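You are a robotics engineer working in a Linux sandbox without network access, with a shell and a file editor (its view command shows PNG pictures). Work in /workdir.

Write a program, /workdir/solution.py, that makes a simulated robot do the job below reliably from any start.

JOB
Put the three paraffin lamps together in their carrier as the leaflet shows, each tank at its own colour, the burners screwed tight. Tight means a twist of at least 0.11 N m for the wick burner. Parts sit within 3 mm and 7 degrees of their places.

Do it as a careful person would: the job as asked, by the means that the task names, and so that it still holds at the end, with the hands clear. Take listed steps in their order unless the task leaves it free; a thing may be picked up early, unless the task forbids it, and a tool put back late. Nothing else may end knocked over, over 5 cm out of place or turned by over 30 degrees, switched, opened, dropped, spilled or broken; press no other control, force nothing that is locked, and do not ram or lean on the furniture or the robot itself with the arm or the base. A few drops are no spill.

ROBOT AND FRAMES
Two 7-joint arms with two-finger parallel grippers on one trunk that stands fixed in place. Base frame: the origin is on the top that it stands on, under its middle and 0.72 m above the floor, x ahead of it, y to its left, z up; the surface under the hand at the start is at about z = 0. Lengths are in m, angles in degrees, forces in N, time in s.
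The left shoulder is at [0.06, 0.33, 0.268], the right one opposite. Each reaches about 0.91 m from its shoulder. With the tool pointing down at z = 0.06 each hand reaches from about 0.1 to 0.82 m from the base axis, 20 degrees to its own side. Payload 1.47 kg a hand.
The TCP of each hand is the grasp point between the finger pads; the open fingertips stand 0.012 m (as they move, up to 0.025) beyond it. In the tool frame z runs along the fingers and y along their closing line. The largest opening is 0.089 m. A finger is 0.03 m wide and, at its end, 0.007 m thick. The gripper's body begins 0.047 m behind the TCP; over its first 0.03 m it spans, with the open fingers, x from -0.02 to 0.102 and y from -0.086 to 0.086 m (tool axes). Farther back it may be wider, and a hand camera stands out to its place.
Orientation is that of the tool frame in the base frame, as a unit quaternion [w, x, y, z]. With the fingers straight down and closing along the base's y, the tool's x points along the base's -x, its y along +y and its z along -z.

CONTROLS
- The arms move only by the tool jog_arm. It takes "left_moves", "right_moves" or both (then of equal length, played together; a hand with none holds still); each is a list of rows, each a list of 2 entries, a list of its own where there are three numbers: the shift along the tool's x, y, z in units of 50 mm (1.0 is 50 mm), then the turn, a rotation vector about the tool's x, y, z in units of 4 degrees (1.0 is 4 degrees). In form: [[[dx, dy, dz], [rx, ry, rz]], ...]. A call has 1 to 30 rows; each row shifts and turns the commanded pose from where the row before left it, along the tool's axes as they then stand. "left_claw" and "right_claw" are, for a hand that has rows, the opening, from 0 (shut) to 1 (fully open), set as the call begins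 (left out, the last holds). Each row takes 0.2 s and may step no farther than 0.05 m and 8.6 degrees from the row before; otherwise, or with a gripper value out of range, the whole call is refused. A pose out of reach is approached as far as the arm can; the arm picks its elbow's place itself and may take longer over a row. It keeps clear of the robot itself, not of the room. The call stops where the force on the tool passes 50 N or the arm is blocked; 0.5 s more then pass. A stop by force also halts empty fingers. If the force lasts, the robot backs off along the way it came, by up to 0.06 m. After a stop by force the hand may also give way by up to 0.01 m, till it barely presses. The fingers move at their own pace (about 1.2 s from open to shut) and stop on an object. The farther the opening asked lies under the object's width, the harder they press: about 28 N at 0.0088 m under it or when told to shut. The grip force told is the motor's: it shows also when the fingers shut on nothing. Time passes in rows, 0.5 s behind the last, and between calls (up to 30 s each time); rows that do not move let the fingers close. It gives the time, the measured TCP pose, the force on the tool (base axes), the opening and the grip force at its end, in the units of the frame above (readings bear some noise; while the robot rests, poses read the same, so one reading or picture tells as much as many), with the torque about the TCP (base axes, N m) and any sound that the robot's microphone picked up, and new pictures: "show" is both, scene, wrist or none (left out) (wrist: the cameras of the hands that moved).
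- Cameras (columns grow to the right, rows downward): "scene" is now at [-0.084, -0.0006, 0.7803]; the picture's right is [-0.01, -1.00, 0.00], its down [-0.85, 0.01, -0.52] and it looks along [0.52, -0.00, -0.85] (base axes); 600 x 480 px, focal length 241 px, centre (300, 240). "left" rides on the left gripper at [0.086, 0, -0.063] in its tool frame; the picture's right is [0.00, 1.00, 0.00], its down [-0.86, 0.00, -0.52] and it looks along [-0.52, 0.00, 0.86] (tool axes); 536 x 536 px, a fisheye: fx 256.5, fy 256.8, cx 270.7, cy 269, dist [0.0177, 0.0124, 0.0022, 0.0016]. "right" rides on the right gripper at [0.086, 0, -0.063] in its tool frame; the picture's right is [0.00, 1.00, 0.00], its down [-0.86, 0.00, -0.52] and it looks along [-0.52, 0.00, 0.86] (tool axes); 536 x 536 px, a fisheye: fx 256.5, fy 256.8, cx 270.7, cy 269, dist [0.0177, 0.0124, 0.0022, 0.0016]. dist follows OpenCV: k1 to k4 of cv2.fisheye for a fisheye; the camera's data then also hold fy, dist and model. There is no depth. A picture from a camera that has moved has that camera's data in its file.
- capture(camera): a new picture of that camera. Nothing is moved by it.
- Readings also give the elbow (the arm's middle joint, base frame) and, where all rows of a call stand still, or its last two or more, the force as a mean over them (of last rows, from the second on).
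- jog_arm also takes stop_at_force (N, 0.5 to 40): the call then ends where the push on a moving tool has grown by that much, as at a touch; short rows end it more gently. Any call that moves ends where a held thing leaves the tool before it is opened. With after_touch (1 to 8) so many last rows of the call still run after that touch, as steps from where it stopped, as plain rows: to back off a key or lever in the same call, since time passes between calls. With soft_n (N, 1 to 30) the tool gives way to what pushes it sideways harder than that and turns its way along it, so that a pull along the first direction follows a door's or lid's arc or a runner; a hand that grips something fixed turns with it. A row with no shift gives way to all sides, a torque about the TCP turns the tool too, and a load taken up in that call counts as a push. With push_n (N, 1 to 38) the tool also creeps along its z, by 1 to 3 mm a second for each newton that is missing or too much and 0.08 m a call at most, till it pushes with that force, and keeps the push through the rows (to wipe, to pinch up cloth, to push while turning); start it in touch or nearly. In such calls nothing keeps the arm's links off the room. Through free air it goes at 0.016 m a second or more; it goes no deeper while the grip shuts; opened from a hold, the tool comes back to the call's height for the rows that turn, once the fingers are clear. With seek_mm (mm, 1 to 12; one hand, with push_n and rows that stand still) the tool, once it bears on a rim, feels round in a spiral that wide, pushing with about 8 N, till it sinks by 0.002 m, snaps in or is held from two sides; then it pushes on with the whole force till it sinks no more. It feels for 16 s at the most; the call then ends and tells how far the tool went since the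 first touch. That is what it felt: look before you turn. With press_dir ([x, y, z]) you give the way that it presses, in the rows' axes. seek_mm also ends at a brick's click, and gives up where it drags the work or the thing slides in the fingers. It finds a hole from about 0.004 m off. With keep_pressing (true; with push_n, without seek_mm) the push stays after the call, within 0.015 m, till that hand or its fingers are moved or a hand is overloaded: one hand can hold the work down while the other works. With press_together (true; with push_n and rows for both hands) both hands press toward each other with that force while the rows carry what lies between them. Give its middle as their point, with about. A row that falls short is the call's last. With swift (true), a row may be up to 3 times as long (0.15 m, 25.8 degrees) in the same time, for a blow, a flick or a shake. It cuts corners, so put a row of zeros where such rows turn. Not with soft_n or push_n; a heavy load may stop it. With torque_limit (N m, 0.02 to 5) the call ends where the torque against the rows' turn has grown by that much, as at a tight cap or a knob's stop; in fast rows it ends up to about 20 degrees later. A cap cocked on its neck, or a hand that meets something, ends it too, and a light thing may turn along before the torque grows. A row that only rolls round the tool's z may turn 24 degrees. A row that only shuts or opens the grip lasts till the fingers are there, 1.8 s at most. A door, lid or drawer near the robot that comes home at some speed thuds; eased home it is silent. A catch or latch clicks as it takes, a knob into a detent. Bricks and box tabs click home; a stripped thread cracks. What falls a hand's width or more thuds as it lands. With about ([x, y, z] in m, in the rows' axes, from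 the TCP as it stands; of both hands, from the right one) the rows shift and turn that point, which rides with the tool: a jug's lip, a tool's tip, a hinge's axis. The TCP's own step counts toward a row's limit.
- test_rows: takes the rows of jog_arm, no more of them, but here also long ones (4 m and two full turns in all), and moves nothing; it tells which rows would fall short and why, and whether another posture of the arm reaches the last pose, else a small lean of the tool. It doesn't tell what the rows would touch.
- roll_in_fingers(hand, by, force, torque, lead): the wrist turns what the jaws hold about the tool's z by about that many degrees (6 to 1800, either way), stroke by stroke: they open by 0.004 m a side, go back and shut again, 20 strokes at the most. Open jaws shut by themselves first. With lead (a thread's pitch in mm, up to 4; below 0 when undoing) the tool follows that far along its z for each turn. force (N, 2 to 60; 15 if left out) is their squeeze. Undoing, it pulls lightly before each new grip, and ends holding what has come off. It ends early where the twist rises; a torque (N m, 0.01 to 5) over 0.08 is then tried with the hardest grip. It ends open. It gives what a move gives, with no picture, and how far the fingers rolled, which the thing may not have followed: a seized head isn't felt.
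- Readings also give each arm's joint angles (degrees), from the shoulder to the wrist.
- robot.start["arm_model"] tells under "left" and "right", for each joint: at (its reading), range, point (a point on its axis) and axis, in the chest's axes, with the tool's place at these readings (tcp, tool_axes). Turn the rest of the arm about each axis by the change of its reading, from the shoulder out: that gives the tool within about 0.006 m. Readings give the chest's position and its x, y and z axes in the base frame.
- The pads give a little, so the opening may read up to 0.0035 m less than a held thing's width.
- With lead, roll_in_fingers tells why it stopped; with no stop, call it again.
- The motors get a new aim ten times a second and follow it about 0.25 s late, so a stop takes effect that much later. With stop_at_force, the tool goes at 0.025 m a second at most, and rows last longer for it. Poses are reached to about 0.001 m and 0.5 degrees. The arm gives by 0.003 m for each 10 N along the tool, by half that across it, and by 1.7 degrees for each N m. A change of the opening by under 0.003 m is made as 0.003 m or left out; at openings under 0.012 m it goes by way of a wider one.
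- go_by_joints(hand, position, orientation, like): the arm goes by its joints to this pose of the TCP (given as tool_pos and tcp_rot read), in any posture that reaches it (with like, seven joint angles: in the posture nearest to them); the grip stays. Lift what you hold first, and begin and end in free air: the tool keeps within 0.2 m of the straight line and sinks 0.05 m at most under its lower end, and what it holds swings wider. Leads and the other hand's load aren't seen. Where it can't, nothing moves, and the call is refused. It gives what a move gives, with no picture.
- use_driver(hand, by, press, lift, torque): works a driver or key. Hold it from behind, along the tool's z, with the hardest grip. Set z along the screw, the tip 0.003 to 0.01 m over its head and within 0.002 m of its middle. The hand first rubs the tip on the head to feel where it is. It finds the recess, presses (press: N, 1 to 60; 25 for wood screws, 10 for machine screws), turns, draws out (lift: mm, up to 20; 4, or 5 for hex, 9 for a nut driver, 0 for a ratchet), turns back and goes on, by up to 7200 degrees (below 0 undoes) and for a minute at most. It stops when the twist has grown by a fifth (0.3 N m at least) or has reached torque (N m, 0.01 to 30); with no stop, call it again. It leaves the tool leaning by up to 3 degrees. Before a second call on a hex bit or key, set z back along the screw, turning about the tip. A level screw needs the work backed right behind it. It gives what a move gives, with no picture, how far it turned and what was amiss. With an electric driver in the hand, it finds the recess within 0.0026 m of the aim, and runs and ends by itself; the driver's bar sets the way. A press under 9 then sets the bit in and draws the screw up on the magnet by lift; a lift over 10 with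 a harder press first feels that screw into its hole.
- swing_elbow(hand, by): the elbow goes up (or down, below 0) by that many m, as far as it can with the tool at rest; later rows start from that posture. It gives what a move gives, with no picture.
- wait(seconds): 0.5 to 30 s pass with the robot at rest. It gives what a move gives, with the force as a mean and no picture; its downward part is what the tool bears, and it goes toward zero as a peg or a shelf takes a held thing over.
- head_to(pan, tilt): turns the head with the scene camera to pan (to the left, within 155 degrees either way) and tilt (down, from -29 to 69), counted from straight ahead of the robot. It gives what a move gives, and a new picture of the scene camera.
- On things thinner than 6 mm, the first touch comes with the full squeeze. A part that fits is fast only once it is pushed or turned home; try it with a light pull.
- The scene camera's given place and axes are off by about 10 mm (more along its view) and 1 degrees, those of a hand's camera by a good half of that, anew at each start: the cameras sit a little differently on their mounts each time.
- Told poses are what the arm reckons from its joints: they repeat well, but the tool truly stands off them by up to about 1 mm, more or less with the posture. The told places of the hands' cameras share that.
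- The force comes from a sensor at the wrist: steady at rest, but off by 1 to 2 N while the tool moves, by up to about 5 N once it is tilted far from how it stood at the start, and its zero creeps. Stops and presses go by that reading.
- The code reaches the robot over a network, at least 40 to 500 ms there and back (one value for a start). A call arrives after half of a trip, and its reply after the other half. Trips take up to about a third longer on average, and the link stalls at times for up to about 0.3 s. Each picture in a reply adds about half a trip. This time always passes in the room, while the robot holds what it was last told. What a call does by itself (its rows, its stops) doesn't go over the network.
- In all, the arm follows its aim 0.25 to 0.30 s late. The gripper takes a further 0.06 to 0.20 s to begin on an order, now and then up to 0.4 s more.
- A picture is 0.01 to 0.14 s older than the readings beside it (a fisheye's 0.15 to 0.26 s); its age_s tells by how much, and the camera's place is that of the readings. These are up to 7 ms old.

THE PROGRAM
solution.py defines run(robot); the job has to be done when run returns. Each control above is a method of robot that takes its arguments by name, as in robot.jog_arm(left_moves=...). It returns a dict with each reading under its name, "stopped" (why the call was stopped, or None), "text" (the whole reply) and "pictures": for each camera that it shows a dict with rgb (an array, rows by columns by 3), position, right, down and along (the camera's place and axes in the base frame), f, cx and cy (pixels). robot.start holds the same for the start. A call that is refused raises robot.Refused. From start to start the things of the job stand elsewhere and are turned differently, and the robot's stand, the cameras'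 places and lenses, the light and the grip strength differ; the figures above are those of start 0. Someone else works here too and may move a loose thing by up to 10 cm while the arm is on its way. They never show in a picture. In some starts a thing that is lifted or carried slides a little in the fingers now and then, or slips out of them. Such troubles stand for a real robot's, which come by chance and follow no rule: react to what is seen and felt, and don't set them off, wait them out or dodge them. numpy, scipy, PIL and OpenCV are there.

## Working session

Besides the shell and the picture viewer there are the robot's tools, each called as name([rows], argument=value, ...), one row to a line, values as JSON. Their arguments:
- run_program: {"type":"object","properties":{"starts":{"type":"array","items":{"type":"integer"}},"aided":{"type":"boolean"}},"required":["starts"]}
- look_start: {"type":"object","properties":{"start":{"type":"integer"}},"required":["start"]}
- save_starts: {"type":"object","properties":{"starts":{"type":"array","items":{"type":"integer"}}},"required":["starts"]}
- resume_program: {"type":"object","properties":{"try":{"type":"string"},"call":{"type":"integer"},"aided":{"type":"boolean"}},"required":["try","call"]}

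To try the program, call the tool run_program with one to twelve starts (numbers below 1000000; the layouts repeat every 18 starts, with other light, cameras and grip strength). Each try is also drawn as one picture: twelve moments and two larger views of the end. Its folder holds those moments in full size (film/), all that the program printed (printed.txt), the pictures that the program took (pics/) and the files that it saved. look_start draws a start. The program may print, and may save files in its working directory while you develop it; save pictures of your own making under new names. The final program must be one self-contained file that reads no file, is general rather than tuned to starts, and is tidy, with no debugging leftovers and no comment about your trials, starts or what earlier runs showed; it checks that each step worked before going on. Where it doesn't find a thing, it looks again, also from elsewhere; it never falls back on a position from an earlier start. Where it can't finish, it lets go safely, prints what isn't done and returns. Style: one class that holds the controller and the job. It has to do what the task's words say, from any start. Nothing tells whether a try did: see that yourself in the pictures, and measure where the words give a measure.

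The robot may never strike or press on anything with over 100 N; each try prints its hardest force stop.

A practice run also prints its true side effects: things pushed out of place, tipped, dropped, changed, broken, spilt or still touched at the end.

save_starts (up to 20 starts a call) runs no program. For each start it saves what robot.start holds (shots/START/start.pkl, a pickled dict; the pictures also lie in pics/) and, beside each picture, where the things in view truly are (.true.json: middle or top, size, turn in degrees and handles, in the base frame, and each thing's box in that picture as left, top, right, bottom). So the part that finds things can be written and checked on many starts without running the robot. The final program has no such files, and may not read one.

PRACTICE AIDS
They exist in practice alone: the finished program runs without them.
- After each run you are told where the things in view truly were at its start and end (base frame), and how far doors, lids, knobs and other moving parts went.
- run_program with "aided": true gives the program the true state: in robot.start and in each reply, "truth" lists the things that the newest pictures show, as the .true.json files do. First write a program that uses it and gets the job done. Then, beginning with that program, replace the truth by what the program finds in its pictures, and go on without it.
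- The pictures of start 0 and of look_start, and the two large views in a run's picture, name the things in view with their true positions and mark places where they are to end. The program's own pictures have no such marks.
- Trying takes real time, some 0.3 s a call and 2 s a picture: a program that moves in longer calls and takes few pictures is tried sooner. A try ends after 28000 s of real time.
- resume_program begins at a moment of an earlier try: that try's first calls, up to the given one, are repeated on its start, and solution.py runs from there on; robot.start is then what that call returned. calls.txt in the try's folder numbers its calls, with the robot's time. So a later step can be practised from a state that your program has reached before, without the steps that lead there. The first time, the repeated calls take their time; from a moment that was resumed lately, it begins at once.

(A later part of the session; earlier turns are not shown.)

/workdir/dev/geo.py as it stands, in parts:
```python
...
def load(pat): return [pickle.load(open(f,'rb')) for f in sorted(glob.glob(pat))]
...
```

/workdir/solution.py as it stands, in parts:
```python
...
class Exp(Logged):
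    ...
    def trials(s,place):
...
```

run_program(starts=[144,147,148,149,150,151,152,154,155,158,159,160], aided=true)

```text
start 144: the program ran to its end; ended at 929 s after 433 calls; force stops 0; side effects: none; picture: runs/028_start144/film.png
truly, at the start (base frame, m): lamp carrier middle [0.26, 0.015, 0.026], turned -90.0 degrees; red lamp tank middle [0.314, 0.414, 0.031], turned -92.0 degrees; flame dome middle [0.192, -0.513, 0.013], turned -21.0 degrees; glass chimney middle [0.58, -0.29, 0.048], turned 160.0 degrees; reflector middle [0.211, -0.387, 0.055], turned -90.0 degrees; green lamp tank middle [0.462, 0.446, 0.028], turned -31.0 degrees; flame dome middle [0.433, -0.49, 0.013], turned 162.0 degrees; glass chimney middle [0.3, -0.303, 0.056], turned -90.0 degrees; reflector middle [0.299, -0.387, 0.055], turned -90.0 degrees; blue lamp tank middle [0.182, 0.399, 0.031], turned 72.0 degrees; flame dome middle [0.311, -0.483, 0.013], turned 126.0 degrees; glass chimney middle [0.388, -0.303, 0.056], turned -90.0 degrees; reflector middle [0.387, -0.387, 0.055], turned -90.0 degrees; wick burner middle [0.221, 0.318, 0.041], turned -92.0 degrees; wick burner middle [0.305, 0.252, 0.019], turned 115.0 degrees; wick burner middle [0.403, 0.367, 0.024], turned 145.0 degrees
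truly, at the end (base frame, m): lamp carrier middle [0.26, 0.015, 0.026], turned -90.0 degrees; red lamp tank middle [0.262, 0.11, 0.037], turned -90.0 degrees; flame dome middle [0.192, -0.513, 0.013], turned -21.0 degrees; glass chimney middle [0.58, -0.29, 0.048], turned 160.0 degrees; reflector middle [0.292, 0.11, 0.082], turned 90.0 degrees; green lamp tank middle [0.462, 0.446, 0.028], turned -31.0 degrees; flame dome middle [0.433, -0.49, 0.013], turned 162.0 degrees; glass chimney middle [0.299, -0.303, 0.056], turned -90.0 degrees; reflector middle [0.298, -0.387, 0.055], turned -90.0 degrees; blue lamp tank middle [0.182, 0.399, 0.031], turned 72.0 degrees; flame dome middle [0.311, -0.483, 0.013], turned 126.0 degrees; glass chimney middle [0.387, -0.303, 0.056], turned -90.0 degrees; reflector middle [0.386, -0.387, 0.055], turned -90.0 degrees; wick burner middle [0.221, 0.318, 0.041], turned -92.0 degrees; wick burner middle [0.305, 0.252, 0.019], turned 116.0 degrees; wick burner middle [0.403, 0.367, 0.024], turned 145.0 degrees
Giving up: experiment over 33
Not done: chimney of the red lamp
real 2093 sim 929.2 calls 433

start 147: the program ran to its end; ended at 915 s after 454 calls; force stops 0; side effects: none; picture: runs/028_start147/film.png
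truly, at the start (base frame, m): lamp carrier middle [0.26, 0.115, 0.026], turned -90.0 degrees; red lamp tank middle [0.322, 0.581, 0.027], turned -26.0 degrees; flame dome middle [0.349, 0.038, 0.013], turned 172.0 degrees; glass chimney middle [0.056, -0.22, 0.048], turned 139.0 degrees; reflector middle [0.211, -0.287, 0.055], turned -90.0 degrees; green lamp tank middle [0.449, 0.572, 0.029], turned 43.0 degrees; flame dome middle [0.465, -0.335, 0.013], turned 154.0 degrees; glass chimney middle [0.3, -0.203, 0.056], turned -90.0 degrees; reflector middle [0.299, -0.287, 0.055], turned -90.0 degrees; blue lamp tank middle [0.206, 0.567, 0.029], turned 103.0 degrees; flame dome middle [0.344, -0.068, 0.013], turned 166.0 degrees; glass chimney middle [0.455, -0.404, 0.048], turned 34.0 degrees; reflector middle [0.387, -0.287, 0.055], turned -90.0 degrees; wick burner middle [0.234, 0.4, 0.041], turned -89.0 degrees; wick burner middle [0.322, 0.401, 0.041], turned -89.0 degrees; wick burner middle [0.492, 0.401, 0.016], turned 54.0 degrees
truly, at the end (base frame, m): lamp carrier middle [0.26, 0.115, 0.026], turned -90.0 degrees; red lamp tank middle [0.262, 0.211, 0.037], turned -89.0 degrees; flame dome middle [0.349, 0.038, 0.013], turned 172.0 degrees; glass chimney middle [0.056, -0.22, 0.048], turned 139.0 degrees; reflector middle [0.287, 0.212, 0.083], turned 91.0 degrees; green lamp tank middle [0.449, 0.572, 0.029], turned 43.0 degrees; flame dome middle [0.465, -0.335, 0.013], turned 154.0 degrees; glass chimney middle [0.3, -0.203, 0.056], turned -90.0 degrees; reflector middle [0.299, -0.287, 0.055], turned -90.0 degrees; blue lamp tank middle [0.206, 0.567, 0.029], turned 103.0 degrees; flame dome middle [0.344, -0.068, 0.013], turned 166.0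 degrees; glass chimney middle [0.455, -0.404, 0.048], turned 34.0 degrees; reflector middle [0.387, -0.287, 0.055], turned -90.0 degrees; wick burner middle [0.234, 0.4, 0.041], turned -89.0 degrees; wick burner middle [0.322, 0.401, 0.041], turned -89.0 degrees; wick burner middle [0.492, 0.401, 0.016], turned 54.0 degrees
truly, parts that move: left curtain slides from 0 (shut) to 566 (open) mm: 480.9 at the start, 480.9 to 480.9 on the way, 480.9 at the end
Giving up: experiment over 37
Not done: chimney of the red lamp
real 2135 sim 915.3 calls 454

start 148: the program ran to its end; ended at 905 s after 471 calls; force stops 0; side effects: none; picture: runs/028_start148/film.png
truly, at the start (base frame, m): lamp carrier middle [0.26, 0.015, 0.026], turned -90.0 degrees; red lamp tank middle [0.325, 0.41, 0.031], turned -92.0 degrees; flame dome middle [0.195, -0.538, 0.013], turned -89.0 degrees; glass chimney middle [0.212, -0.303, 0.056], turned -90.0 degrees; reflector middle [0.211, -0.387, 0.055], turned -90.0 degrees; green lamp tank middle [0.45, 0.398, 0.031], turned 17.0 degrees; flame dome middle [0.569, -0.3, 0.013], turned 16.0 degrees; glass chimney middle [0.3, -0.303, 0.056], turned -90.0 degrees; reflector middle [0.299, -0.387, 0.055], turned -90.0 degrees; blue lamp tank middle [0.246, 0.418, 0.031], turned -168.0 degrees; flame dome middle [0.359, -0.075, 0.013], turned -20.0 degrees; glass chimney middle [0.499, -0.481, 0.048], turned 0.0 degrees; reflector middle [0.387, -0.387, 0.055], turned -90.0 degrees; wick burner middle [0.233, 0.314, 0.041], turned -92.0 degrees; wick burner middle [0.321, 0.311, 0.041], turned -92.0 degrees; wick burner middle [0.348, 0.224, 0.016], turned 109.0 degrees
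truly, at the end (base frame, m): lamp carrier middle [0.26, 0.015, 0.026], turned -90.0 degrees; red lamp tank middle [0.262, 0.111, 0.037], turned -91.0 degrees; flame dome middle [0.195, -0.538, 0.013], turned -89.0 degrees; glass chimney middle [0.212, -0.303, 0.056], turned -90.0 degrees; reflector middle [0.292, 0.11, 0.082], turned 89.0 degrees; green lamp tank middle [0.45, 0.398, 0.031], turned 17.0 degrees; flame dome middle [0.569, -0.3, 0.013], turned 16.0 degrees; glass chimney middle [0.3, -0.303, 0.056], turned -90.0 degrees; reflector middle [0.298, -0.387, 0.055], turned -90.0 degrees; blue lamp tank middle [0.246, 0.418, 0.031], turned -168.0 degrees; flame dome middle [0.359, -0.075, 0.013], turned -20.0 degrees; glass chimney middle [0.499, -0.481, 0.048], turned 0.0 degrees; reflector middle [0.386, -0.387, 0.055], turned -90.0 degrees; wick burner middle [0.233, 0.314, 0.041], turned -92.0 degrees; wick burner middle [0.321, 0.311, 0.041], turned -92.0 degrees; wick burner middle [0.348, 0.224, 0.016], turned 109.0 degrees
Giving up: experiment over 32
Not done: chimney of the red lamp
real 2125 sim 904.9 calls 471 MISSED 61 red tank; SEARCH 66 {'red tank': 1}; -> 70 {}

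start 149: the program ran to its end; ended at 929 s after 454 calls; force stops 0; side effects: none; picture: runs/028_start149/film.png
truly, at the start (base frame, m): lamp carrier middle [0.26, 0.115, 0.026], turned -90.0 degrees; red lamp tank middle [0.285, 0.5, 0.031], turned -91.0 degrees; flame dome middle [0.288, -0.075, 0.013], turned -10.0 degrees; glass chimney middle [0.217, -0.381, 0.048], turned -69.0 degrees; reflector middle [0.211, -0.287, 0.055], turned -90.0 degrees; green lamp tank middle [0.397, 0.488, 0.031], turned -20.0 degrees; flame dome middle [0.2, -0.206, 0.021], turned 47.0 degrees; glass chimney middle [0.3, -0.203, 0.056], turned -90.0 degrees; reflector middle [0.299, -0.287, 0.055], turned -90.0 degrees; blue lamp tank middle [0.176, 0.523, 0.031], turned 143.0 degrees; flame dome middle [0.523, -0.222, 0.013], turned 97.0 degrees; glass chimney middle [0.551, -0.317, 0.048], turned -43.0 degrees; reflector middle [0.387, -0.287, 0.055], turned -90.0 degrees; wick burner middle [0.194, 0.402, 0.041], turned -91.0 degrees; wick burner middle [0.325, 0.341, 0.019], turned 103.0 degrees; wick burner middle [0.37, 0.399, 0.041], turned -91.0 degrees
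truly, at the end (base frame, m): lamp carrier middle [0.26, 0.115, 0.026], turned -90.0 degrees; red lamp tank middle [0.285, 0.5, 0.031], turned -91.0 degrees; flame dome middle [0.288, -0.075, 0.013], turned -10.0 degrees; glass chimney middle [0.217, -0.381, 0.048], turned -69.0 degrees; reflector middle [0.289, 0.018, 0.083], turned -90.0 degrees; green lamp tank middle [0.397, 0.488, 0.031], turned -20.0 degrees; flame dome middle [0.2, -0.206, 0.021], turned 47.0 degrees; glass chimney middle [0.3, -0.203, 0.056], turned -90.0 degrees; reflector middle [0.299, -0.287, 0.055], turned -90.0 degrees; blue lamp tank middle [0.262, 0.019, 0.037], turned -90.0 degrees; flame dome middle [0.523, -0.222, 0.013], turned 97.0 degrees; glass chimney middle [0.551, -0.317, 0.048], turned -43.0 degrees; reflector middle [0.386, -0.287, 0.055], turned -90.0 degrees; wick burner middle [0.194, 0.402, 0.041], turned -91.0 degrees; wick burner middle [0.325, 0.341, 0.019], turned 103.0 degrees; wick burner middle [0.37, 0.399, 0.041], turned -91.0 degrees
Giving up: experiment over 35
Not done: chimney of the blue lamp
real 2150 sim 928.8 calls 454

start 150: the program ran to its end; ended at 907 s after 445 calls; force stops 0; side effects: none; picture: runs/028_start150/film.png
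truly, at the start (base frame, m): lamp carrier middle [0.26, -0.085, 0.026], turned -90.0 degrees; red lamp tank middle [0.315, 0.325, 0.031], turned -92.0 degrees; flame dome middle [0.201, -0.644, 0.013], turned -40.0 degrees; glass chimney middle [0.119, -0.618, 0.048], turned -169.0 degrees; reflector middle [0.211, -0.487, 0.055], turned -90.0 degrees; green lamp tank middle [0.457, 0.313, 0.028], turned -26.0 degrees; flame dome middle [0.466, -0.598, 0.013], turned -36.0 degrees; glass chimney middle [0.3, -0.403, 0.056], turned -90.0 degrees; reflector middle [0.299, -0.487, 0.055], turned -90.0 degrees; blue lamp tank middle [0.227, 0.328, 0.031], turned -92.0 degrees; flame dome middle [0.349, -0.208, 0.013], turned 168.0 degrees; glass chimney middle [0.567, -0.443, 0.048], turned 47.0 degrees; reflector middle [0.387, -0.487, 0.055], turned -90.0 degrees; wick burner middle [0.223, 0.228, 0.041], turned -92.0 degrees; wick burner middle [0.372, 0.113, 0.016], turned 11.0 degrees; wick burner middle [0.399, 0.222, 0.041], turned -92.0 degrees
truly, at the end (base frame, m): lamp carrier middle [0.26, -0.085, 0.026], turned -90.0 degrees; red lamp tank middle [0.262, 0.01, 0.037], turned -90.0 degrees; flame dome middle [0.201, -0.644, 0.013], turned -40.0 degrees; glass chimney middle [0.119, -0.618, 0.048], turned -169.0 degrees; reflector middle [0.292, 0.01, 0.082], turned 90.0 degrees; green lamp tank middle [0.457, 0.313, 0.028], turned -26.0 degrees; flame dome middle [0.466, -0.598, 0.013], turned -36.0 degrees; glass chimney middle [0.299, -0.403, 0.056], turned -90.0 degrees; reflector middle [0.298, -0.487, 0.055], turned -90.0 degrees; blue lamp tank middle [0.227, 0.328, 0.031], turned -92.0 degrees; flame dome middle [0.349, -0.208, 0.013],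 turned 168.0 degrees; glass chimney middle [0.567, -0.443, 0.048], turned 47.0 degrees; reflector middle [0.386, -0.487, 0.055], turned -90.0 degrees; wick burner middle [0.223, 0.228, 0.041], turned -92.0 degrees; wick burner middle [0.372, 0.113, 0.016], turned 11.0 degrees; wick burner middle [0.399, 0.222, 0.041], turned -92.0 degrees
Giving up: experiment over 35
Not done: chimney of the red lamp
real 1986 sim 907.2 calls 445

start 151: the program ran to its end; ended at 918 s after 499 calls; force stops 0; side effects: none; picture: runs/028_start151/film.png
truly, at the start (base frame, m): lamp carrier middle [0.31, -0.085, 0.026], turned -90.0 degrees; red lamp tank middle [0.387, 0.425, 0.023], turned -20.0 degrees; flame dome middle [0.357, -0.582, 0.013], turned 3.0 degrees; glass chimney middle [0.147, -0.593, 0.048], turned 3.0 degrees; reflector middle [0.261, -0.487, 0.055], turned -90.0 degrees; green lamp tank middle [0.492, 0.35, 0.029], turned 144.0 degrees; flame dome middle [0.437, -0.4, 0.021], turned -130.0 degrees; glass chimney middle [0.35, -0.403, 0.056], turned -90.0 degrees; reflector middle [0.349, -0.487, 0.055], turned -90.0 degrees; blue lamp tank middle [0.284, 0.336, 0.031], turned -170.0 degrees; flame dome middle [0.395, -0.285, 0.013], turned 83.0 degrees; glass chimney middle [0.628, -0.536, 0.048], turned 27.0 degrees; reflector middle [0.437, -0.487, 0.055], turned -90.0 degrees; wick burner middle [0.262, 0.193, 0.041], turned -90.0 degrees; wick burner middle [0.35, 0.193, 0.041], turned -90.0 degrees; wick burner middle [0.507, 0.138, 0.016], turned -32.0 degrees
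truly, at the end (base frame, m): lamp carrier middle [0.31, -0.085, 0.026], turned -90.0 degrees; red lamp tank middle [0.387, 0.425, 0.023], turned -20.0 degrees; flame dome middle [0.357, -0.582, 0.013], turned 3.0 degrees; glass chimney middle [0.147, -0.593, 0.048], turned 3.0 degrees; reflector middle [0.34, -0.182, 0.083], turned -91.0 degrees; green lamp tank middle [0.492, 0.35, 0.029], turned 144.0 degrees; flame dome middle [0.436, -0.4, 0.021], turned -130.0 degrees; glass chimney middle [0.349, -0.403, 0.056], turned -90.0 degrees; reflector middle [0.348, -0.487, 0.055], turned -90.0 degrees; blue lamp tank middle [0.312, -0.182, 0.037], turned -91.0 degrees; flame dome middle [0.395, -0.285, 0.013], turned 83.0 degrees; glass chimney middle [0.628, -0.536, 0.048], turned 27.0 degrees; reflector middle [0.436, -0.487, 0.055], turned -90.0 degrees; wick burner middle [0.262, 0.193, 0.041], turned -90.0 degrees; wick burner middle [0.35, 0.193, 0.041], turned -90.0 degrees; wick burner middle [0.507, 0.138, 0.016], turned -32.0 degrees
Giving up: experiment over 39
Not done: chimney of the blue lamp
real 1990 sim 918.5 calls 499

start 152: the program ran to its end; ended at 909 s after 461 calls; force stops 0; side effects: none; picture: runs/028_start152/film.png
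truly, at the start (base frame, m): lamp carrier middle [0.26, -0.035, 0.026], turned -90.0 degrees; red lamp tank middle [0.301, 0.343, 0.031], turned -90.0 degrees; flame dome middle [0.2, -0.548, 0.013], turned -79.0 degrees; glass chimney middle [0.532, -0.401, 0.048], turned 100.0 degrees; reflector middle [0.211, -0.437, 0.055], turned -90.0 degrees; green lamp tank middle [0.452, 0.343, 0.027], turned -108.0 degrees; flame dome middle [0.338, -0.284, 0.021], turned 57.0 degrees; glass chimney middle [0.3, -0.353, 0.056], turned -90.0 degrees; reflector middle [0.299, -0.437, 0.055], turned -90.0 degrees; blue lamp tank middle [0.209, 0.39, 0.031], turned 92.0 degrees; flame dome middle [0.134, -0.459, 0.013], turned 67.0 degrees; glass chimney middle [0.53, -0.327, 0.048], turned 112.0 degrees; reflector middle [0.387, -0.437, 0.055], turned -90.0 degrees; wick burner middle [0.184, 0.293, 0.024], turned 33.0 degrees; wick burner middle [0.329, 0.133, 0.016], turned -170.0 degrees; wick burner middle [0.388, 0.243, 0.041], turned -90.0 degrees
truly, at the end (base frame, m): lamp carrier middle [0.26, -0.035, 0.026], turned -90.0 degrees; red lamp tank middle [0.301, 0.343, 0.031], turned -90.0 degrees; flame dome middle [0.2, -0.548, 0.013], turned -79.0 degrees; glass chimney middle [0.532, -0.401, 0.048], turned 100.0 degrees; reflector middle [0.287, -0.036, 0.083], turned 90.0 degrees; green lamp tank middle [0.262, -0.036, 0.037], turned -90.0 degrees; flame dome middle [0.338, -0.284, 0.021], turned 57.0 degrees; glass chimney middle [0.3, -0.353, 0.056], turned -90.0 degrees; reflector middle [0.299, -0.437, 0.055], turned -90.0 degrees; blue lamp tank middle [0.209, 0.39, 0.031], turned 92.0 degrees; flame dome middle [0.134, -0.459, 0.013], turned 67.0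 degrees; glass chimney middle [0.53, -0.327, 0.048], turned 112.0 degrees; reflector middle [0.387, -0.437, 0.055], turned -90.0 degrees; wick burner middle [0.184, 0.293, 0.024], turned 33.0 degrees; wick burner middle [0.329, 0.133, 0.016], turned -170.0 degrees; wick burner middle [0.388, 0.243, 0.041], turned -90.0 degrees
Giving up: experiment over 36
Not done: chimney of the green lamp
real 2074 sim 909.4 calls 461

start 154: the program ran to its end; ended at 917 s after 487 calls; force stops 0; side effects: none; picture: runs/028_start154/film.png
truly, at the start (base frame, m): lamp carrier middle [0.31, 0.015, 0.026], turned -90.0 degrees; red lamp tank middle [0.374, 0.43, 0.031], turned -121.0 degrees; flame dome middle [0.41, -0.133, 0.013], turned 73.0 degrees; glass chimney middle [0.131, -0.491, 0.048], turned 144.0 degrees; reflector middle [0.261, -0.387, 0.055], turned -90.0 degrees; green lamp tank middle [0.461, 0.416, 0.031], turned -172.0 degrees; flame dome middle [0.571, -0.239, 0.013], turned 138.0 degrees; glass chimney middle [0.35, -0.303, 0.056], turned -90.0 degrees; reflector middle [0.349, -0.387, 0.055], turned -90.0 degrees; blue lamp tank middle [0.249, 0.466, 0.03], turned -125.0 degrees; flame dome middle [0.32, -0.476, 0.013], turned 169.0 degrees; glass chimney middle [0.426, -0.288, 0.056], turned 178.0 degrees; reflector middle [0.437, -0.387, 0.055], turned -90.0 degrees; wick burner middle [0.264, 0.305, 0.041], turned -89.0 degrees; wick burner middle [0.379, 0.256, 0.02], turned -25.0 degrees; wick burner middle [0.509, 0.382, 0.016], turned -157.0 degrees
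truly, at the end (base frame, m): lamp carrier middle [0.31, 0.015, 0.026], turned -90.0 degrees; red lamp tank middle [0.312, 0.111, 0.037], turned -91.0 degrees; flame dome middle [0.41, -0.133, 0.013], turned 73.0 degrees; glass chimney middle [0.131, -0.491, 0.048], turned 144.0 degrees; reflector middle [0.337, 0.11, 0.083], turned -91.0 degrees; green lamp tank middle [0.461, 0.416, 0.031], turned -172.0 degrees; flame dome middle [0.571, -0.239, 0.013], turned 138.0 degrees; glass chimney middle [0.35, -0.303, 0.056], turned -90.0 degrees; reflector middle [0.348, -0.387, 0.055], turned -90.0 degrees; blue lamp tank middle [0.249, 0.466, 0.03], turned -125.0 degrees; flame dome middle [0.32, -0.476, 0.013], turned 169.0 degrees; glass chimney middle [0.426, -0.288, 0.056], turned 178.0 degrees; reflector middle [0.436, -0.387, 0.055], turned -90.0 degrees; wick burner middle [0.264, 0.305, 0.041], turned -89.0 degrees; wick burner middle [0.379, 0.256, 0.02], turned -25.0 degrees; wick burner middle [0.509, 0.382, 0.016], turned -157.0 degrees
Giving up: experiment over 42
Not done: chimney of the red lamp
real 2123 sim 917.2 calls 487

start 155: the program ran to its end; ended at 918 s after 460 calls; force stops 0; side effects: none; picture: runs/028_start155/film.png
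truly, at the start (base frame, m): lamp carrier middle [0.315, -0.037, 0.026], turned -90.0 degrees; red lamp tank middle [0.355, 0.441, 0.027], turned -47.0 degrees; flame dome middle [0.453, -0.516, 0.013], turned -34.0 degrees; glass chimney middle [0.556, -0.396, 0.048], turned -73.0 degrees; reflector middle [0.261, -0.437, 0.055], turned -90.0 degrees; green lamp tank middle [0.579, 0.273, 0.023], turned -155.0 degrees; flame dome middle [0.414, -0.313, 0.021], turned 50.0 degrees; glass chimney middle [0.35, -0.353, 0.056], turned -90.0 degrees; reflector middle [0.349, -0.437, 0.055], turned -90.0 degrees; blue lamp tank middle [0.223, 0.422, 0.031], turned 158.0 degrees; flame dome middle [0.374, -0.572, 0.013], turned 164.0 degrees; glass chimney middle [0.523, -0.529, 0.048], turned 98.0 degrees; reflector middle [0.437, -0.437, 0.055], turned -90.0 degrees; wick burner middle [0.24, 0.264, 0.041], turned -93.0 degrees; wick burner middle [0.328, 0.26, 0.041], turned -93.0 degrees; wick burner middle [0.384, 0.313, 0.024], turned 127.0 degrees
truly, at the end (base frame, m): lamp carrier middle [0.315, -0.037, 0.026], turned -90.0 degrees; red lamp tank middle [0.355, 0.441, 0.027], turned -47.0 degrees; flame dome middle [0.453, -0.516, 0.013], turned -34.0 degrees; glass chimney middle [0.556, -0.396, 0.048], turned -73.0 degrees; reflector middle [0.344, -0.036, 0.083], turned -90.0 degrees; green lamp tank middle [0.317, -0.037, 0.037], turned -90.0 degrees; flame dome middle [0.414, -0.313, 0.021], turned 50.0 degrees; glass chimney middle [0.35, -0.353, 0.056], turned -90.0 degrees; reflector middle [0.349, -0.437, 0.055], turned -90.0 degrees; blue lamp tank middle [0.223, 0.422, 0.031], turned 158.0 degrees; flame dome middle [0.374, -0.572, 0.013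], turned 164.0 degrees; glass chimney middle [0.523, -0.529, 0.048], turned 98.0 degrees; reflector middle [0.437, -0.437, 0.055], turned -90.0 degrees; wick burner middle [0.24, 0.264, 0.041], turned -93.0 degrees; wick burner middle [0.328, 0.26, 0.041], turned -93.0 degrees; wick burner middle [0.384, 0.313, 0.024], turned 127.0 degrees
Giving up: experiment over 34
Not done: chimney of the green lamp
real 2093 sim 917.8 calls 460

start 158: the program ran to its end; ended at 928 s after 494 calls; force stops 0; side effects: none; picture: runs/028_start158/film.png
truly, at the start (base frame, m): lamp carrier middle [0.31, -0.035, 0.026], turned -90.0 degrees; red lamp tank middle [0.358, 0.468, 0.023], turned 131.0 degrees; flame dome middle [0.571, -0.363, 0.013], turned -124.0 degrees; glass chimney middle [0.599, -0.529, 0.048], turned 37.0 degrees; reflector middle [0.261, -0.437, 0.055], turned -90.0 degrees; green lamp tank middle [0.49, 0.416, 0.027], turned 71.0 degrees; flame dome middle [0.184, -0.386, 0.013], turned -76.0 degrees; glass chimney middle [0.35, -0.353, 0.056], turned -90.0 degrees; reflector middle [0.349, -0.437, 0.055], turned -90.0 degrees; blue lamp tank middle [0.237, 0.336, 0.031], turned -84.0 degrees; flame dome middle [0.371, -0.556, 0.013], turned 122.0 degrees; glass chimney middle [0.525, -0.449, 0.048], turned 126.0 degrees; reflector middle [0.437, -0.437, 0.055], turned -90.0 degrees; wick burner middle [0.262, 0.243, 0.041], turned -90.0 degrees; wick burner middle [0.378, 0.293, 0.024], turned 161.0 degrees; wick burner middle [0.492, 0.201, 0.016], turned -49.0 degrees
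truly, at the end (base frame, m): lamp carrier middle [0.31, -0.035, 0.026], turned -90.0 degrees; red lamp tank middle [0.311, 0.061, 0.037], turned -91.0 degrees; flame dome middle [0.571, -0.363, 0.013], turned -124.0 degrees; glass chimney middle [0.599, -0.529, 0.048], turned 37.0 degrees; reflector middle [0.34, 0.059, 0.082], turned -93.0 degrees; green lamp tank middle [0.49, 0.416, 0.027], turned 71.0 degrees; flame dome middle [0.184, -0.386, 0.013], turned -76.0 degrees; glass chimney middle [0.349, -0.353, 0.056], turned -90.0 degrees; reflector middle [0.348, -0.437, 0.055], turned -90.0 degrees; blue lamp tank middle [0.237, 0.336, 0.031], turned -84.0 degrees; flame dome middle [0.371, -0.556, 0.013], turned 122.0 degrees; glass chimney middle [0.525, -0.449, 0.048], turned 126.0 degrees; reflector middle [0.436, -0.437, 0.055], turned -90.0 degrees; wick burner middle [0.262, 0.243, 0.041], turned -90.0 degrees; wick burner middle [0.378, 0.293, 0.024], turned 161.0 degrees; wick burner middle [0.492, 0.201, 0.016], turned -49.0 degrees
Giving up: experiment over 41
Not done: chimney of the red lamp
real 2126 sim 927.6 calls 494

start 159: the program ran to its end; ended at 915 s after 487 calls; force stops 0; side effects: none; picture: runs/028_start159/film.png
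truly, at the start (base frame, m): lamp carrier middle [0.26, -0.185, 0.026], turned -90.0 degrees; red lamp tank middle [0.27, 0.241, 0.031], turned 51.0 degrees; flame dome middle [0.363, -0.431, 0.021], turned -110.0 degrees; glass chimney middle [0.463, -0.708, 0.048], turned -15.0 degrees; reflector middle [0.211, -0.587, 0.055], turned -90.0 degrees; green lamp tank middle [0.517, 0.169, 0.023], turned -168.0 degrees; flame dome middle [0.398, -0.706, 0.013], turned 37.0 degrees; glass chimney middle [0.3, -0.503, 0.056], turned -90.0 degrees; reflector middle [0.299, -0.587, 0.055], turned -90.0 degrees; blue lamp tank middle [0.075, 0.178, 0.023], turned -8.0 degrees; flame dome middle [0.141, -0.586, 0.013], turned 58.0 degrees; glass chimney middle [0.194, -0.674, 0.048], turned -70.0 degrees; reflector middle [0.387, -0.587, 0.055], turned -90.0 degrees; wick burner middle [0.212, 0.093, 0.041], turned -90.0 degrees; wick burner middle [0.3, 0.093, 0.041], turned -90.0 degrees; wick burner middle [0.346, 0.139, 0.024], turned -176.0 degrees
truly, at the end (base frame, m): lamp carrier middle [0.26, -0.185, 0.026], turned -90.0 degrees; red lamp tank middle [0.262, -0.089, 0.037], turned -91.0 degrees; flame dome middle [0.363, -0.431, 0.021], turned -110.0 degrees; glass chimney middle [0.463, -0.708, 0.048], turned -15.0 degrees; reflector middle [0.211, -0.587, 0.055], turned -90.0 degrees; green lamp tank middle [0.517, 0.169, 0.023], turned -168.0 degrees; flame dome middle [0.398, -0.706, 0.013], turned 37.0 degrees; glass chimney middle [0.3, -0.503, 0.056], turned -90.0 degrees; reflector middle [0.299, -0.587, 0.055], turned -90.0 degrees; blue lamp tank middle [0.075, 0.178, 0.023], turned -8.0 degrees; flame dome middle [0.141, -0.586, 0.013], turned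 58.0 degrees; glass chimney middle [0.194, -0.674, 0.048], turned -70.0 degrees; reflector middle [0.291, -0.089, 0.082], turned -91.0 degrees; wick burner middle [0.212, 0.093, 0.041], turned -90.0 degrees; wick burner middle [0.3, 0.093, 0.041], turned -90.0 degrees; wick burner middle [0.346, 0.142, 0.024], turned 166.0 degrees
Giving up: experiment over 40
Not done: chimney of the red lamp
real 2011 sim 915.1 calls 487

start 160: the program ran to its end; ended at 909 s after 454 calls; force stops 0; side effects: none; picture: runs/028_start160/film.png
truly, at the start (base frame, m): lamp carrier middle [0.31, 0.015, 0.026], turned -90.0 degrees; red lamp tank middle [0.311, 0.404, 0.031], turned -26.0 degrees; flame dome middle [0.512, -0.374, 0.013], turned -125.0 degrees; glass chimney middle [0.353, -0.233, 0.056], turned -34.0 degrees; reflector middle [0.257, -0.394, 0.055], turned -88.0 degrees; green lamp tank middle [0.457, 0.468, 0.028], turned 130.0 degrees; flame dome middle [0.406, -0.097, 0.013], turned 106.0 degrees; glass chimney middle [0.343, -0.306, 0.056], turned -88.0 degrees; reflector middle [0.345, -0.39, 0.055], turned -88.0 degrees; blue lamp tank middle [0.3, 0.519, 0.023], turned -7.0 degrees; flame dome middle [0.318, -0.42, 0.021], turned 102.0 degrees; glass chimney middle [0.586, -0.367, 0.048], turned -19.0 degrees; reflector middle [0.433, -0.387, 0.055], turned -88.0 degrees; wick burner middle [0.244, 0.342, 0.024], turned -65.0 degrees; wick burner middle [0.35, 0.293, 0.041], turned -90.0 degrees; wick burner middle [0.523, 0.346, 0.016], turned -67.0 degrees
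truly, at the end (base frame, m): lamp carrier middle [0.31, 0.015, 0.026], turned -90.0 degrees; red lamp tank middle [0.311, 0.404, 0.031], turned -26.0 degrees; flame dome middle [0.512, -0.374, 0.013], turned -125.0 degrees; glass chimney middle [0.351, -0.233, 0.056], turned -34.0 degrees; reflector middle [0.255, -0.393, 0.055], turned -88.0 degrees; green lamp tank middle [0.312, 0.014, 0.037], turned -90.0 degrees; flame dome middle [0.406, -0.097, 0.013], turned 106.0 degrees; glass chimney middle [0.341, -0.306, 0.056], turned -88.0 degrees; reflector middle [0.343, -0.39, 0.055], turned -88.0 degrees; blue lamp tank middle [0.3, 0.519, 0.023], turned -7.0 degrees; flame dome middle [0.316, -0.42, 0.021], turned 102.0 degrees; glass chimney middle [0.586, -0.367, 0.048], turned -19.0 degrees; reflector middle [0.339, 0.015, 0.083], turned -90.0 degrees; wick burner middle [0.244, 0.342, 0.024], turned -65.0 degrees; wick burner middle [0.35, 0.293, 0.041], turned -90.0 degrees; wick burner middle [0.523, 0.346, 0.016], turned -67.0 degrees
Giving up: experiment over 38
Not done: chimney of the green lamp
real 2083 sim 908.9 calls 454
```

```bash
cd /workdir; cat src/[a-z]_*.py dev/t_job.py > solution.py; python3 - <<'E'
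import pickle,glob,numpy as np
R=[dict(o,run=f[14:17]) for f in sorted(glob.glob('runs/028*/trials.pkl')) for o in pickle.load(open(f,'rb'))]
print(len(R), 'before tilts',np.unique([r['before'][0] for r in R],return_counts=True))
R=[r for r in R if r['after'] and r['before'][0]>=3]
def show(name,X): 
    same=sum(r['after'][0]>2 and np.sign(r['after'][1])==r['side'] for r in X); opp=sum(r['after'][0]>2 and np.sign(r['after'][1])!=r['side'] for r in X)
    print('%-18s n %3d fell back %2d fell over %2d'%(name,len(X),same,opp),'tilts',dict(zip(*[x.tolist() for x in np.unique([r['after'][0] for r in X],return_counts=True)])))
for v in 'PQFB': show(v,[r for r in R if r['v']==v])
for v in ('PQ','F'):
  for key in('beyond','got'):
    B=np.arange(-1.5,4.1,.5)
    for a,b in zip(B,B[1:]):
        X=[r for r in R if r['v'] in v and r.get(key) is not None and a<=r[key]*1e3<b]
        if X: show('%s %s %.1f'%(v,key,a),X)
for run in sorted({r['run'] for r in R}): show(run,[r for r in R if r['run']==run and r['v'] in 'PQ' and r['beyond']>.001])
for s in (-1,1): show(str(s),[r for r in R if r['side']==s and r['v'] in 'PQ' and r['beyond']>.001])
E
```

```text
442 before tilts (array([4, 5]), array([  7, 435]))
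P                  n 198 fell back 31 fell over 64 tilts {0: 4, 1: 67, 2: 32, 3: 1, 5: 94}
Q                  n  81 fell back  7 fell over 21 tilts {0: 5, 1: 25, 2: 23, 3: 1, 5: 27}
F                  n  88 fell back 13 fell over  0 tilts {0: 19, 1: 52, 2: 4, 4: 1, 5: 12}
B                  n  75 fell back 10 fell over  8 tilts {0: 52, 1: 4, 2: 1, 3: 5, 4: 2, 5: 11}
PQ beyond 0.0      n  44 fell back 21 fell over  6 tilts {0: 3, 1: 9, 2: 5, 5: 27}
PQ beyond 0.5      n  44 fell back  9 fell over  4 tilts {0: 5, 1: 24, 2: 2, 5: 13}
PQ beyond 1.0      n  43 fell back  2 fell over  6 tilts {0: 1, 1: 27, 2: 7, 5: 8}
PQ beyond 1.5      n  39 fell back  5 fell over  6 tilts {1: 16, 2: 12, 5: 11}
PQ beyond 2.0      n  41 fell back  1 fell over 14 tilts {1: 10, 2: 16, 5: 15}
PQ beyond 2.5      n  36 fell back  0 fell over 23 tilts {1: 5, 2: 8, 5: 23}
PQ beyond 3.0      n  32 fell back  0 fell over 26 tilts {1: 1, 2: 5, 3: 2, 5: 24}
PQ got -1.0        n   4 fell back  3 fell over  0 tilts {0: 1, 5: 3}
PQ got -0.5        n  17 fell back 11 fell over  2 tilts {1: 2, 2: 2, 5: 13}
PQ got 0.0         n  14 fell back  4 fell over  1 tilts {0: 4, 1: 3, 2: 2, 5: 5}
PQ got 0.5         n  40 fell back 12 fell over  8 tilts {0: 3, 1: 14, 2: 3, 5: 20}
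PQ got 1.0         n  39 fell back  8 fell over  4 tilts {0: 1, 1: 22, 2: 4, 5: 12}
PQ got 1.5         n  49 fell back  0 fell over  2 tilts {1: 40, 2: 7, 5: 2}
PQ got 2.0         n  36 fell back  0 fell over  9 tilts {1: 10, 2: 17, 5: 9}
PQ got 2.5         n  35 fell back  0 fell over 14 tilts {1: 1, 2: 20, 5: 14}
PQ got 3.0         n  26 fell back  0 fell over 26 tilts {3: 1, 5: 25}
PQ got 3.5         n  12 fell back  0 fell over 12 tilts {3: 1, 5: 11}
F beyond 0.0       n  21 fell back  7 fell over  0 tilts {0: 4, 1: 7, 2: 3, 4: 1, 5: 6}
F beyond 0.5       n  25 fell back  2 fell over  0 tilts {0: 7, 1: 15, 2: 1, 5: 2}
F beyond 1.0       n  24 fell back  3 fell over  0 tilts {0: 6, 1: 15, 5: 3}
F beyond 1.5       n  18 fell back  1 fell over  0 tilts {0: 2, 1: 15, 5: 1}
F got -0.5         n   9 fell back  4 fell over  0 tilts {0: 2, 1: 2, 2: 1, 4: 1, 5: 3}
F got 0.0          n  19 fell back  2 fell over  0 tilts {0: 5, 1: 9, 2: 3, 5: 2}
F got 0.5          n  22 fell back  1 fell over  0 tilts {0: 8, 1: 13, 5: 1}
F got 1.0          n  30 fell back  6 fell over  0 tilts {0: 4, 1: 20, 5: 6}
F got 1.5          n   7 fell back  0 fell over  0 tilts {1: 7}
F got 2.0          n   1 fell back  0 fell over  0 tilts {1: 1}
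144                n  14 fell back  0 fell over  8 tilts {0: 1, 1: 2, 2: 3, 5: 8}
147                n  22 fell back  0 fell over 11 tilts {1: 7, 2: 4, 5: 11}
148                n  10 fell back  0 fell over  3 tilts {1: 4, 2: 3, 5: 3}
149                n  13 fell back  1 fell over  3 tilts {1: 3, 2: 6, 5: 4}
150                n  16 fell back  0 fell over  7 tilts {1: 6, 2: 3, 5: 7}
151                n  17 fell back  2 fell over  2 tilts {1: 8, 2: 5, 3: 1, 5: 3}
152                n  14 fell back  1 fell over  2 tilts {1: 6, 2: 5, 5: 3}
154                n  16 fell back  0 fell over  9 tilts {1: 4, 2: 3, 5: 9}
155                n  15 fell back  0 fell over  3 tilts {1: 6, 2: 6, 3: 1, 5: 2}
158                n  18 fell back  0 fell over 14 tilts {1: 3, 2: 1, 5: 14}
159                n  24 fell back  0 fell over 10 tilts {1: 7, 2: 7, 5: 10}
160                n  12 fell back  4 fell over  3 tilts {1: 3, 2: 2, 5: 7}
-1                 n  92 fell back  0 fell over 44 tilts {1: 24, 2: 24, 3: 1, 5: 43}
1                  n  99 fell back  8 fell over 31 tilts {0: 1, 1: 35, 2: 24, 3: 1, 5: 38}
```

```bash
cd /workdir; cat dev/replay.py; cat dev/ed.py; python3 - <<'E'
import pickle,glob,numpy as np
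R=[dict(o,run=f[14:17]) for f in sorted(glob.glob('runs/028*/trials.pkl')) for o in pickle.load(open(f,'rb'))]
for r in R:
    if r['v']=='F' and r['after'][0]>1: print(r['run'],r['side'],'%.1f %.1f w %.1f'%(r['beyond']*1e3,r['got']*1e3,r['w']*1e3),r['before'],r['after'],r['pitch'])
for run in sorted({r['run'] for r in R}):
    X=[r for r in R if r['run']==run and r['before'][0]==5]
    print(run,[round(np.mean([r['before'][1] for r in X if r['side']==s]),1) for s in(-1,1)])
E
```

```text
import sys; sys.path.insert(0,'/workdir/dev')
from draw import *
import copy,types
exec(src(),globals())
CEN=dict(tank=[.0053,0,.023],burner=[0,0,.03],dome=[0,0,.0125],chimney=[0,0,.048],reflector=[0,0,.0465],carrier=[0,0,.026])
CAMERA_MOUNT = np.array([[0, -0.8556, -0.5176, 0.0864], [1, 0, 0, 0], [0, -0.5176, 0.8556, -0.0632], [0, 0, 0, 1]])
def kind_of(t):
    n=t['name']
    if 'rail' in n or 'rack' in n or 'board' in n: return None
    return n.split()[0]+' tank' if 'tank' in n else 'burner' if 'wick' in n else 'dome' if 'dome' in n else 'chimney' if 'glass' in n else 'reflector' if 'reflector' in n else 'carrier' if 'carrier' in n else None
def mm(v): return '['+' '.join('%.1f'%(x*1e3) for x in v)+']'
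def six(d): return mm(d[:3,3])+'<'+' '.join('%.1f'%x for x in Rotation.from_matrix(d[:3,:3]).as_rotvec(degrees=True))+'>'
class Run:
    def __init__(s,name):
        s.dir=glob.glob(f'/workdir/runs/{name}')[0]; f=open(s.dir+'/snaps.pkl','rb'); L=[]
        try:
            while 1: L.append(pickle.load(f))
        except EOFError: pass
        s.start=L[0]; s.snaps=L[1:]; P=[p for p in sorted(glob.glob(s.dir+'/pics/*.png')) if not os.path.basename(p).startswith('000')]
        for a in s.snaps: a['file']=s.dir+'/p%04d.png'%a['call']
        s.by={a['call']:a for a in s.snaps}; s.j=None
    def rgb(s,c): return cv2.imread(s.by[c]['file'])[:,:,::-1].copy()
    def job(s,c):
        a=s.by[c]
        if s.j is None:
            class R:
                start=s.start
                class Refused(Exception): pass
            s.j=LampJob(R()); s.told=dict(s.j.mounts); s.cal=None
        j=s.j; j.reading=a['reading']; j.things=[Record(**t) for t in copy.deepcopy(a['things'])]; j.mounts=dict(s.cal or a.get('mounts') or {h:s.told[h]@a['correction'][h] for h in HANDS}); j.unexplored=False
        j.held={h:(j.things[i[0]] if i else None) for h,i in a['held'].items()}
        for t in j.things:
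            if t.kind in('room','carrier','rack','rail'): setattr(j,t.kind,t)
        return j
    def view(s,c):
        a=s.by[c]; j=s.j; r=j.reading; j.reading=a['reading']; v=j.make_view(a['hand'],dict(a['pic'],rgb=s.rgb(c))); j.reading=r; return v
    def recalibrate(s):
        first=next(a['call'] for a in s.snaps if 'install' in a['stack'] or 'approach' in a['stack'] or len(a['things'])>6); j=s.job(first); j.mounts=dict(s.told); j.things=j.things[:4]; out={}
        for h in ('right','left'):
            V=[s.view(a['call']) for a in s.snaps if a['hand']==h and a['call']<first]
            j.carrier.pose=out[h]=j.fit(j.carrier,j.carrier.pose,V,[10,10,0.01,0.01,0.01,3],(30,20,12,8,5,3,2,1,1),calibrate=h); out[h+'like']=j.likeness(j.carrier,j.carrier.pose,V[-4:])
        s.cal=dict(j.mounts); return out
    def truth(s,c,kind,near=None):
        T=[t for t in s.by[c]['truth'] if kind_of(t)==kind]
        return T if near is None else min(T,key=lambda t:np.linalg.norm(np.array(t['centre'])-near)) if T else None
def true_pose(t):
    k=family(kind_of(t)); return shift(*t['centre'])@turn('z',t['yaw']+90)@shift(*-np.array(CEN[k]))
def crop(view,point,half=0.05,size=300,draw=(),job=None,maps=None):
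    c=project(view,np.asarray(point)); r=half/np.linalg.norm(point-view.pose[:3,3])*view.focal[0]; k=size/2/r
    M=np.array([[k,0,size/2-k*c[0]],[0,k,size/2-k*c[1]]]); base=view.rgb if maps is None else np.dstack([view.maps[COLOURS.index(m)] for m in maps])
    im=cv2.warpAffine(base,M,(size,size),flags=cv2.INTER_CUBIC)
    for kind,pose,col in draw:
        p,o,_=outline(kind,apply(invert(pose),view.pose[:3,3])); px=project(view,apply(pose,p))@M[:,:2].T+M[:,2]
        for x,y in px: cv2.circle(im,(int(round(x)),int(round(y))),1,col,-1)
    return im
def full(run,c):
    """A job at a call, with its rail and with the places filled from the things that sit in them."""
    j=run.job(c); j.misses=[]
    j.rail=next((t for t in j.things if t.kind=='rail'),None)
    for p in j.places: p.part=None; p.done=False
    for p in j.places:
        if p.step=='tank' or j.place('tank',p.paint).part:
            for t in j.things:
                if t.kind==p.kind and is_at(t,j.seat(p),0.005,10): p.part=t; p.done=True
    return j
def edit(p,*pairs):
    p='/workdir/'+p; s=open(p).read()
    for a,b in pairs:
        if isinstance(a,tuple): a=s[s.index(a[0]):s.index(a[1],s.index(a[0])+1)]
        assert s.count(a)==1,(p,a,s.count(a))
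        s=s.replace(a,b)
    open(p,'w').write(s)
147 1.0 0.3 0.5 w 6.1 (5, 2.7, 91.0) (2, -1.3, 91.0) 0
148 -1.0 0.4 0.4 w 6.1 (5, -3.1, 91.0) (2, 1.9, 91.0) 0
149 1.0 0.2 0.4 w 6.0 (5, 3.5, -90.0) (5, 3.5, -90.0) 0
149 1.0 0.3 1.0 w 6.0 (5, 3.2, -90.0) (5, 3.2, -90.0) 0
150 1.0 1.1 1.2 w 4.1 (5, 1.7, 91.0) (5, 1.7, 91.0) 0
151 -1.0 1.2 1.2 w 4.0 (5, -3.8, -91.0) (5, -3.8, -91.0) 0
151 -1.0 1.6 1.2 w 4.0 (5, -3.2, -90.0) (5, -3.2, -90.0) 0
154 1.0 0.3 -0.4 w 6.1 (5, 2.8, -90.0) (4, 2.8, -90.0) 0
155 1.0 0.3 0.4 w 6.1 (5, 2.7, -90.0) (5, 2.7, -90.0) 0
155 -1.0 0.0 -0.4 w 5.8 (5, -3.1, -90.0) (2, 0.9, -90.0) 0
155 -1.0 0.5 0.5 w 5.0 (5, -2.9, -90.0) (2, 1.1, -90.0) 0
159 1.0 1.4 1.4 w 3.9 (5, 2.3, -90.0) (5, 2.3, -90.0) 0
159 -1.0 0.1 -0.2 w 5.1 (5, -3.2, -90.0) (5, -3.2, -90.0) 0
159 1.0 0.5 0.6 w 5.9 (5, 3.0, -90.0) (5, 3.0, -90.0) 0
160 -1.0 0.1 -0.2 w 4.0 (5, -3.0, -92.0) (5, -3.0, -92.0) 0
160 1.0 0.7 1.0 w 6.0 (5, 2.7, -90.0) (5, 2.7, -90.0) 0
160 1.0 0.0 -0.3 w 6.0 (5, 2.5, -90.0) (5, 2.5, -90.0) 0
144 [np.float64(-3.1), np.float64(3.0)]
147 [np.float64(-3.6), np.float64(2.6)]
148 [np.float64(-3.0), np.float64(3.3)]
149 [np.float64(-2.9), np.float64(3.1)]
150 [np.float64(-3.8), np.float64(2.2)]
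151 [np.float64(-3.5), np.float64(2.5)]
152 [np.float64(-3.2), np.float64(2.5)]
154 [np.float64(-3.2), np.float64(2.8)]
155 [np.float64(-3.2), np.float64(2.8)]
158 [np.float64(-3.0), np.float64(2.9)]
159 [np.float64(-3.4), np.float64(2.5)]
160 [np.float64(-2.8), np.float64(2.9)]
```

```bash
cd /workdir; python3 - <<'E'
import pickle,glob,numpy as np
R=[dict(o,run=f[14:17]) for f in sorted(glob.glob('runs/028*/trials.pkl')) for o in pickle.load(open(f,'rb'))]
bias={}
for run in sorted({r['run'] for r in R}):
    X=[r for r in R if r['run']==run and r['before'][0]==5]
    bias[run]=np.mean([np.mean([r['before'][1] for r in X if r['side']==s]) for s in(-1,1)])
F=[r for r in R if r['v']=='F']
for lo,hi in((0,4.5),(4.5,5.5),(5.5,7)):
    print(lo,hi,' '.join('%.1f:%d'%x for x in sorted((r['got']*1e3-(r['w']*1e3-3)/2+r['side']*bias[r['run']],r['after'][0]) for r in F if lo<=r['w']*1e3<hi)))
for v in 'PQ':
  P=[r for r in R if r['v']==v and r['got'] is not None]
  for a in np.arange(-.5,3.5,.4):
    X=[r for r in P if a<=r['got']*1e3+r['side']*bias[r['run']]<a+.4]; print(v,'%.1f'%a,sum(r['after'][0]>2 for r in X),len(X))
E
```

```text
0 4.5 -0.8:5 -0.4:0 -0.1:0 -0.1:5 -0.1:0 0.0:0 0.2:0 0.2:0 0.5:5 0.5:0 0.6:0 1.2:5 1.2:1 1.2:5 1.6:1
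4.5 5.5 -0.8:5 -0.3:2 -0.1:1
5.5 7 -2.1:4 -1.9:0 -1.7:5 -1.6:2 -1.6:2 -1.5:1 -1.5:0 -1.4:1 -1.4:1 -1.4:5 -1.4:1 -1.4:1 -1.3:2 -1.3:1 -1.3:5 -1.2:1 -1.2:1 -1.0:1 -1.0:5 -1.0:1 -0.9:0 -0.9:1 -0.9:0 -0.8:1 -0.7:1 -0.7:1 -0.7:1 -0.7:0 -0.7:0 -0.6:1 -0.6:1 -0.6:1 -0.6:1 -0.5:1 -0.5:1 -0.5:0 -0.5:0 -0.5:1 -0.5:1 -0.4:0 -0.4:5 -0.4:5 -0.4:1 -0.4:1 -0.3:1 -0.3:1 -0.3:0 -0.3:0 -0.3:1 -0.3:1 -0.3:1 -0.2:1 -0.2:1 -0.2:1 -0.2:1 -0.1:1 -0.1:1 -0.1:1 0.0:1 0.1:1 0.1:1 0.1:1 0.3:1 0.3:1 0.3:1 0.3:1 0.5:1 0.5:1 0.6:1 0.8:1
P -0.5 4 8
P -0.1 3 4
P 0.3 7 15
P 0.7 12 25
P 1.1 6 21
P 1.5 4 23
P 1.9 2 26
P 2.3 9 21
P 2.7 8 14
P 3.1 7 7
Q -0.5 3 4
Q -0.1 0 3
Q 0.3 2 5
Q 0.7 2 11
Q 1.1 3 13
Q 1.5 2 11
Q 1.9 3 8
Q 2.3 2 11
Q 2.7 5 7
Q 3.1 4 6
```

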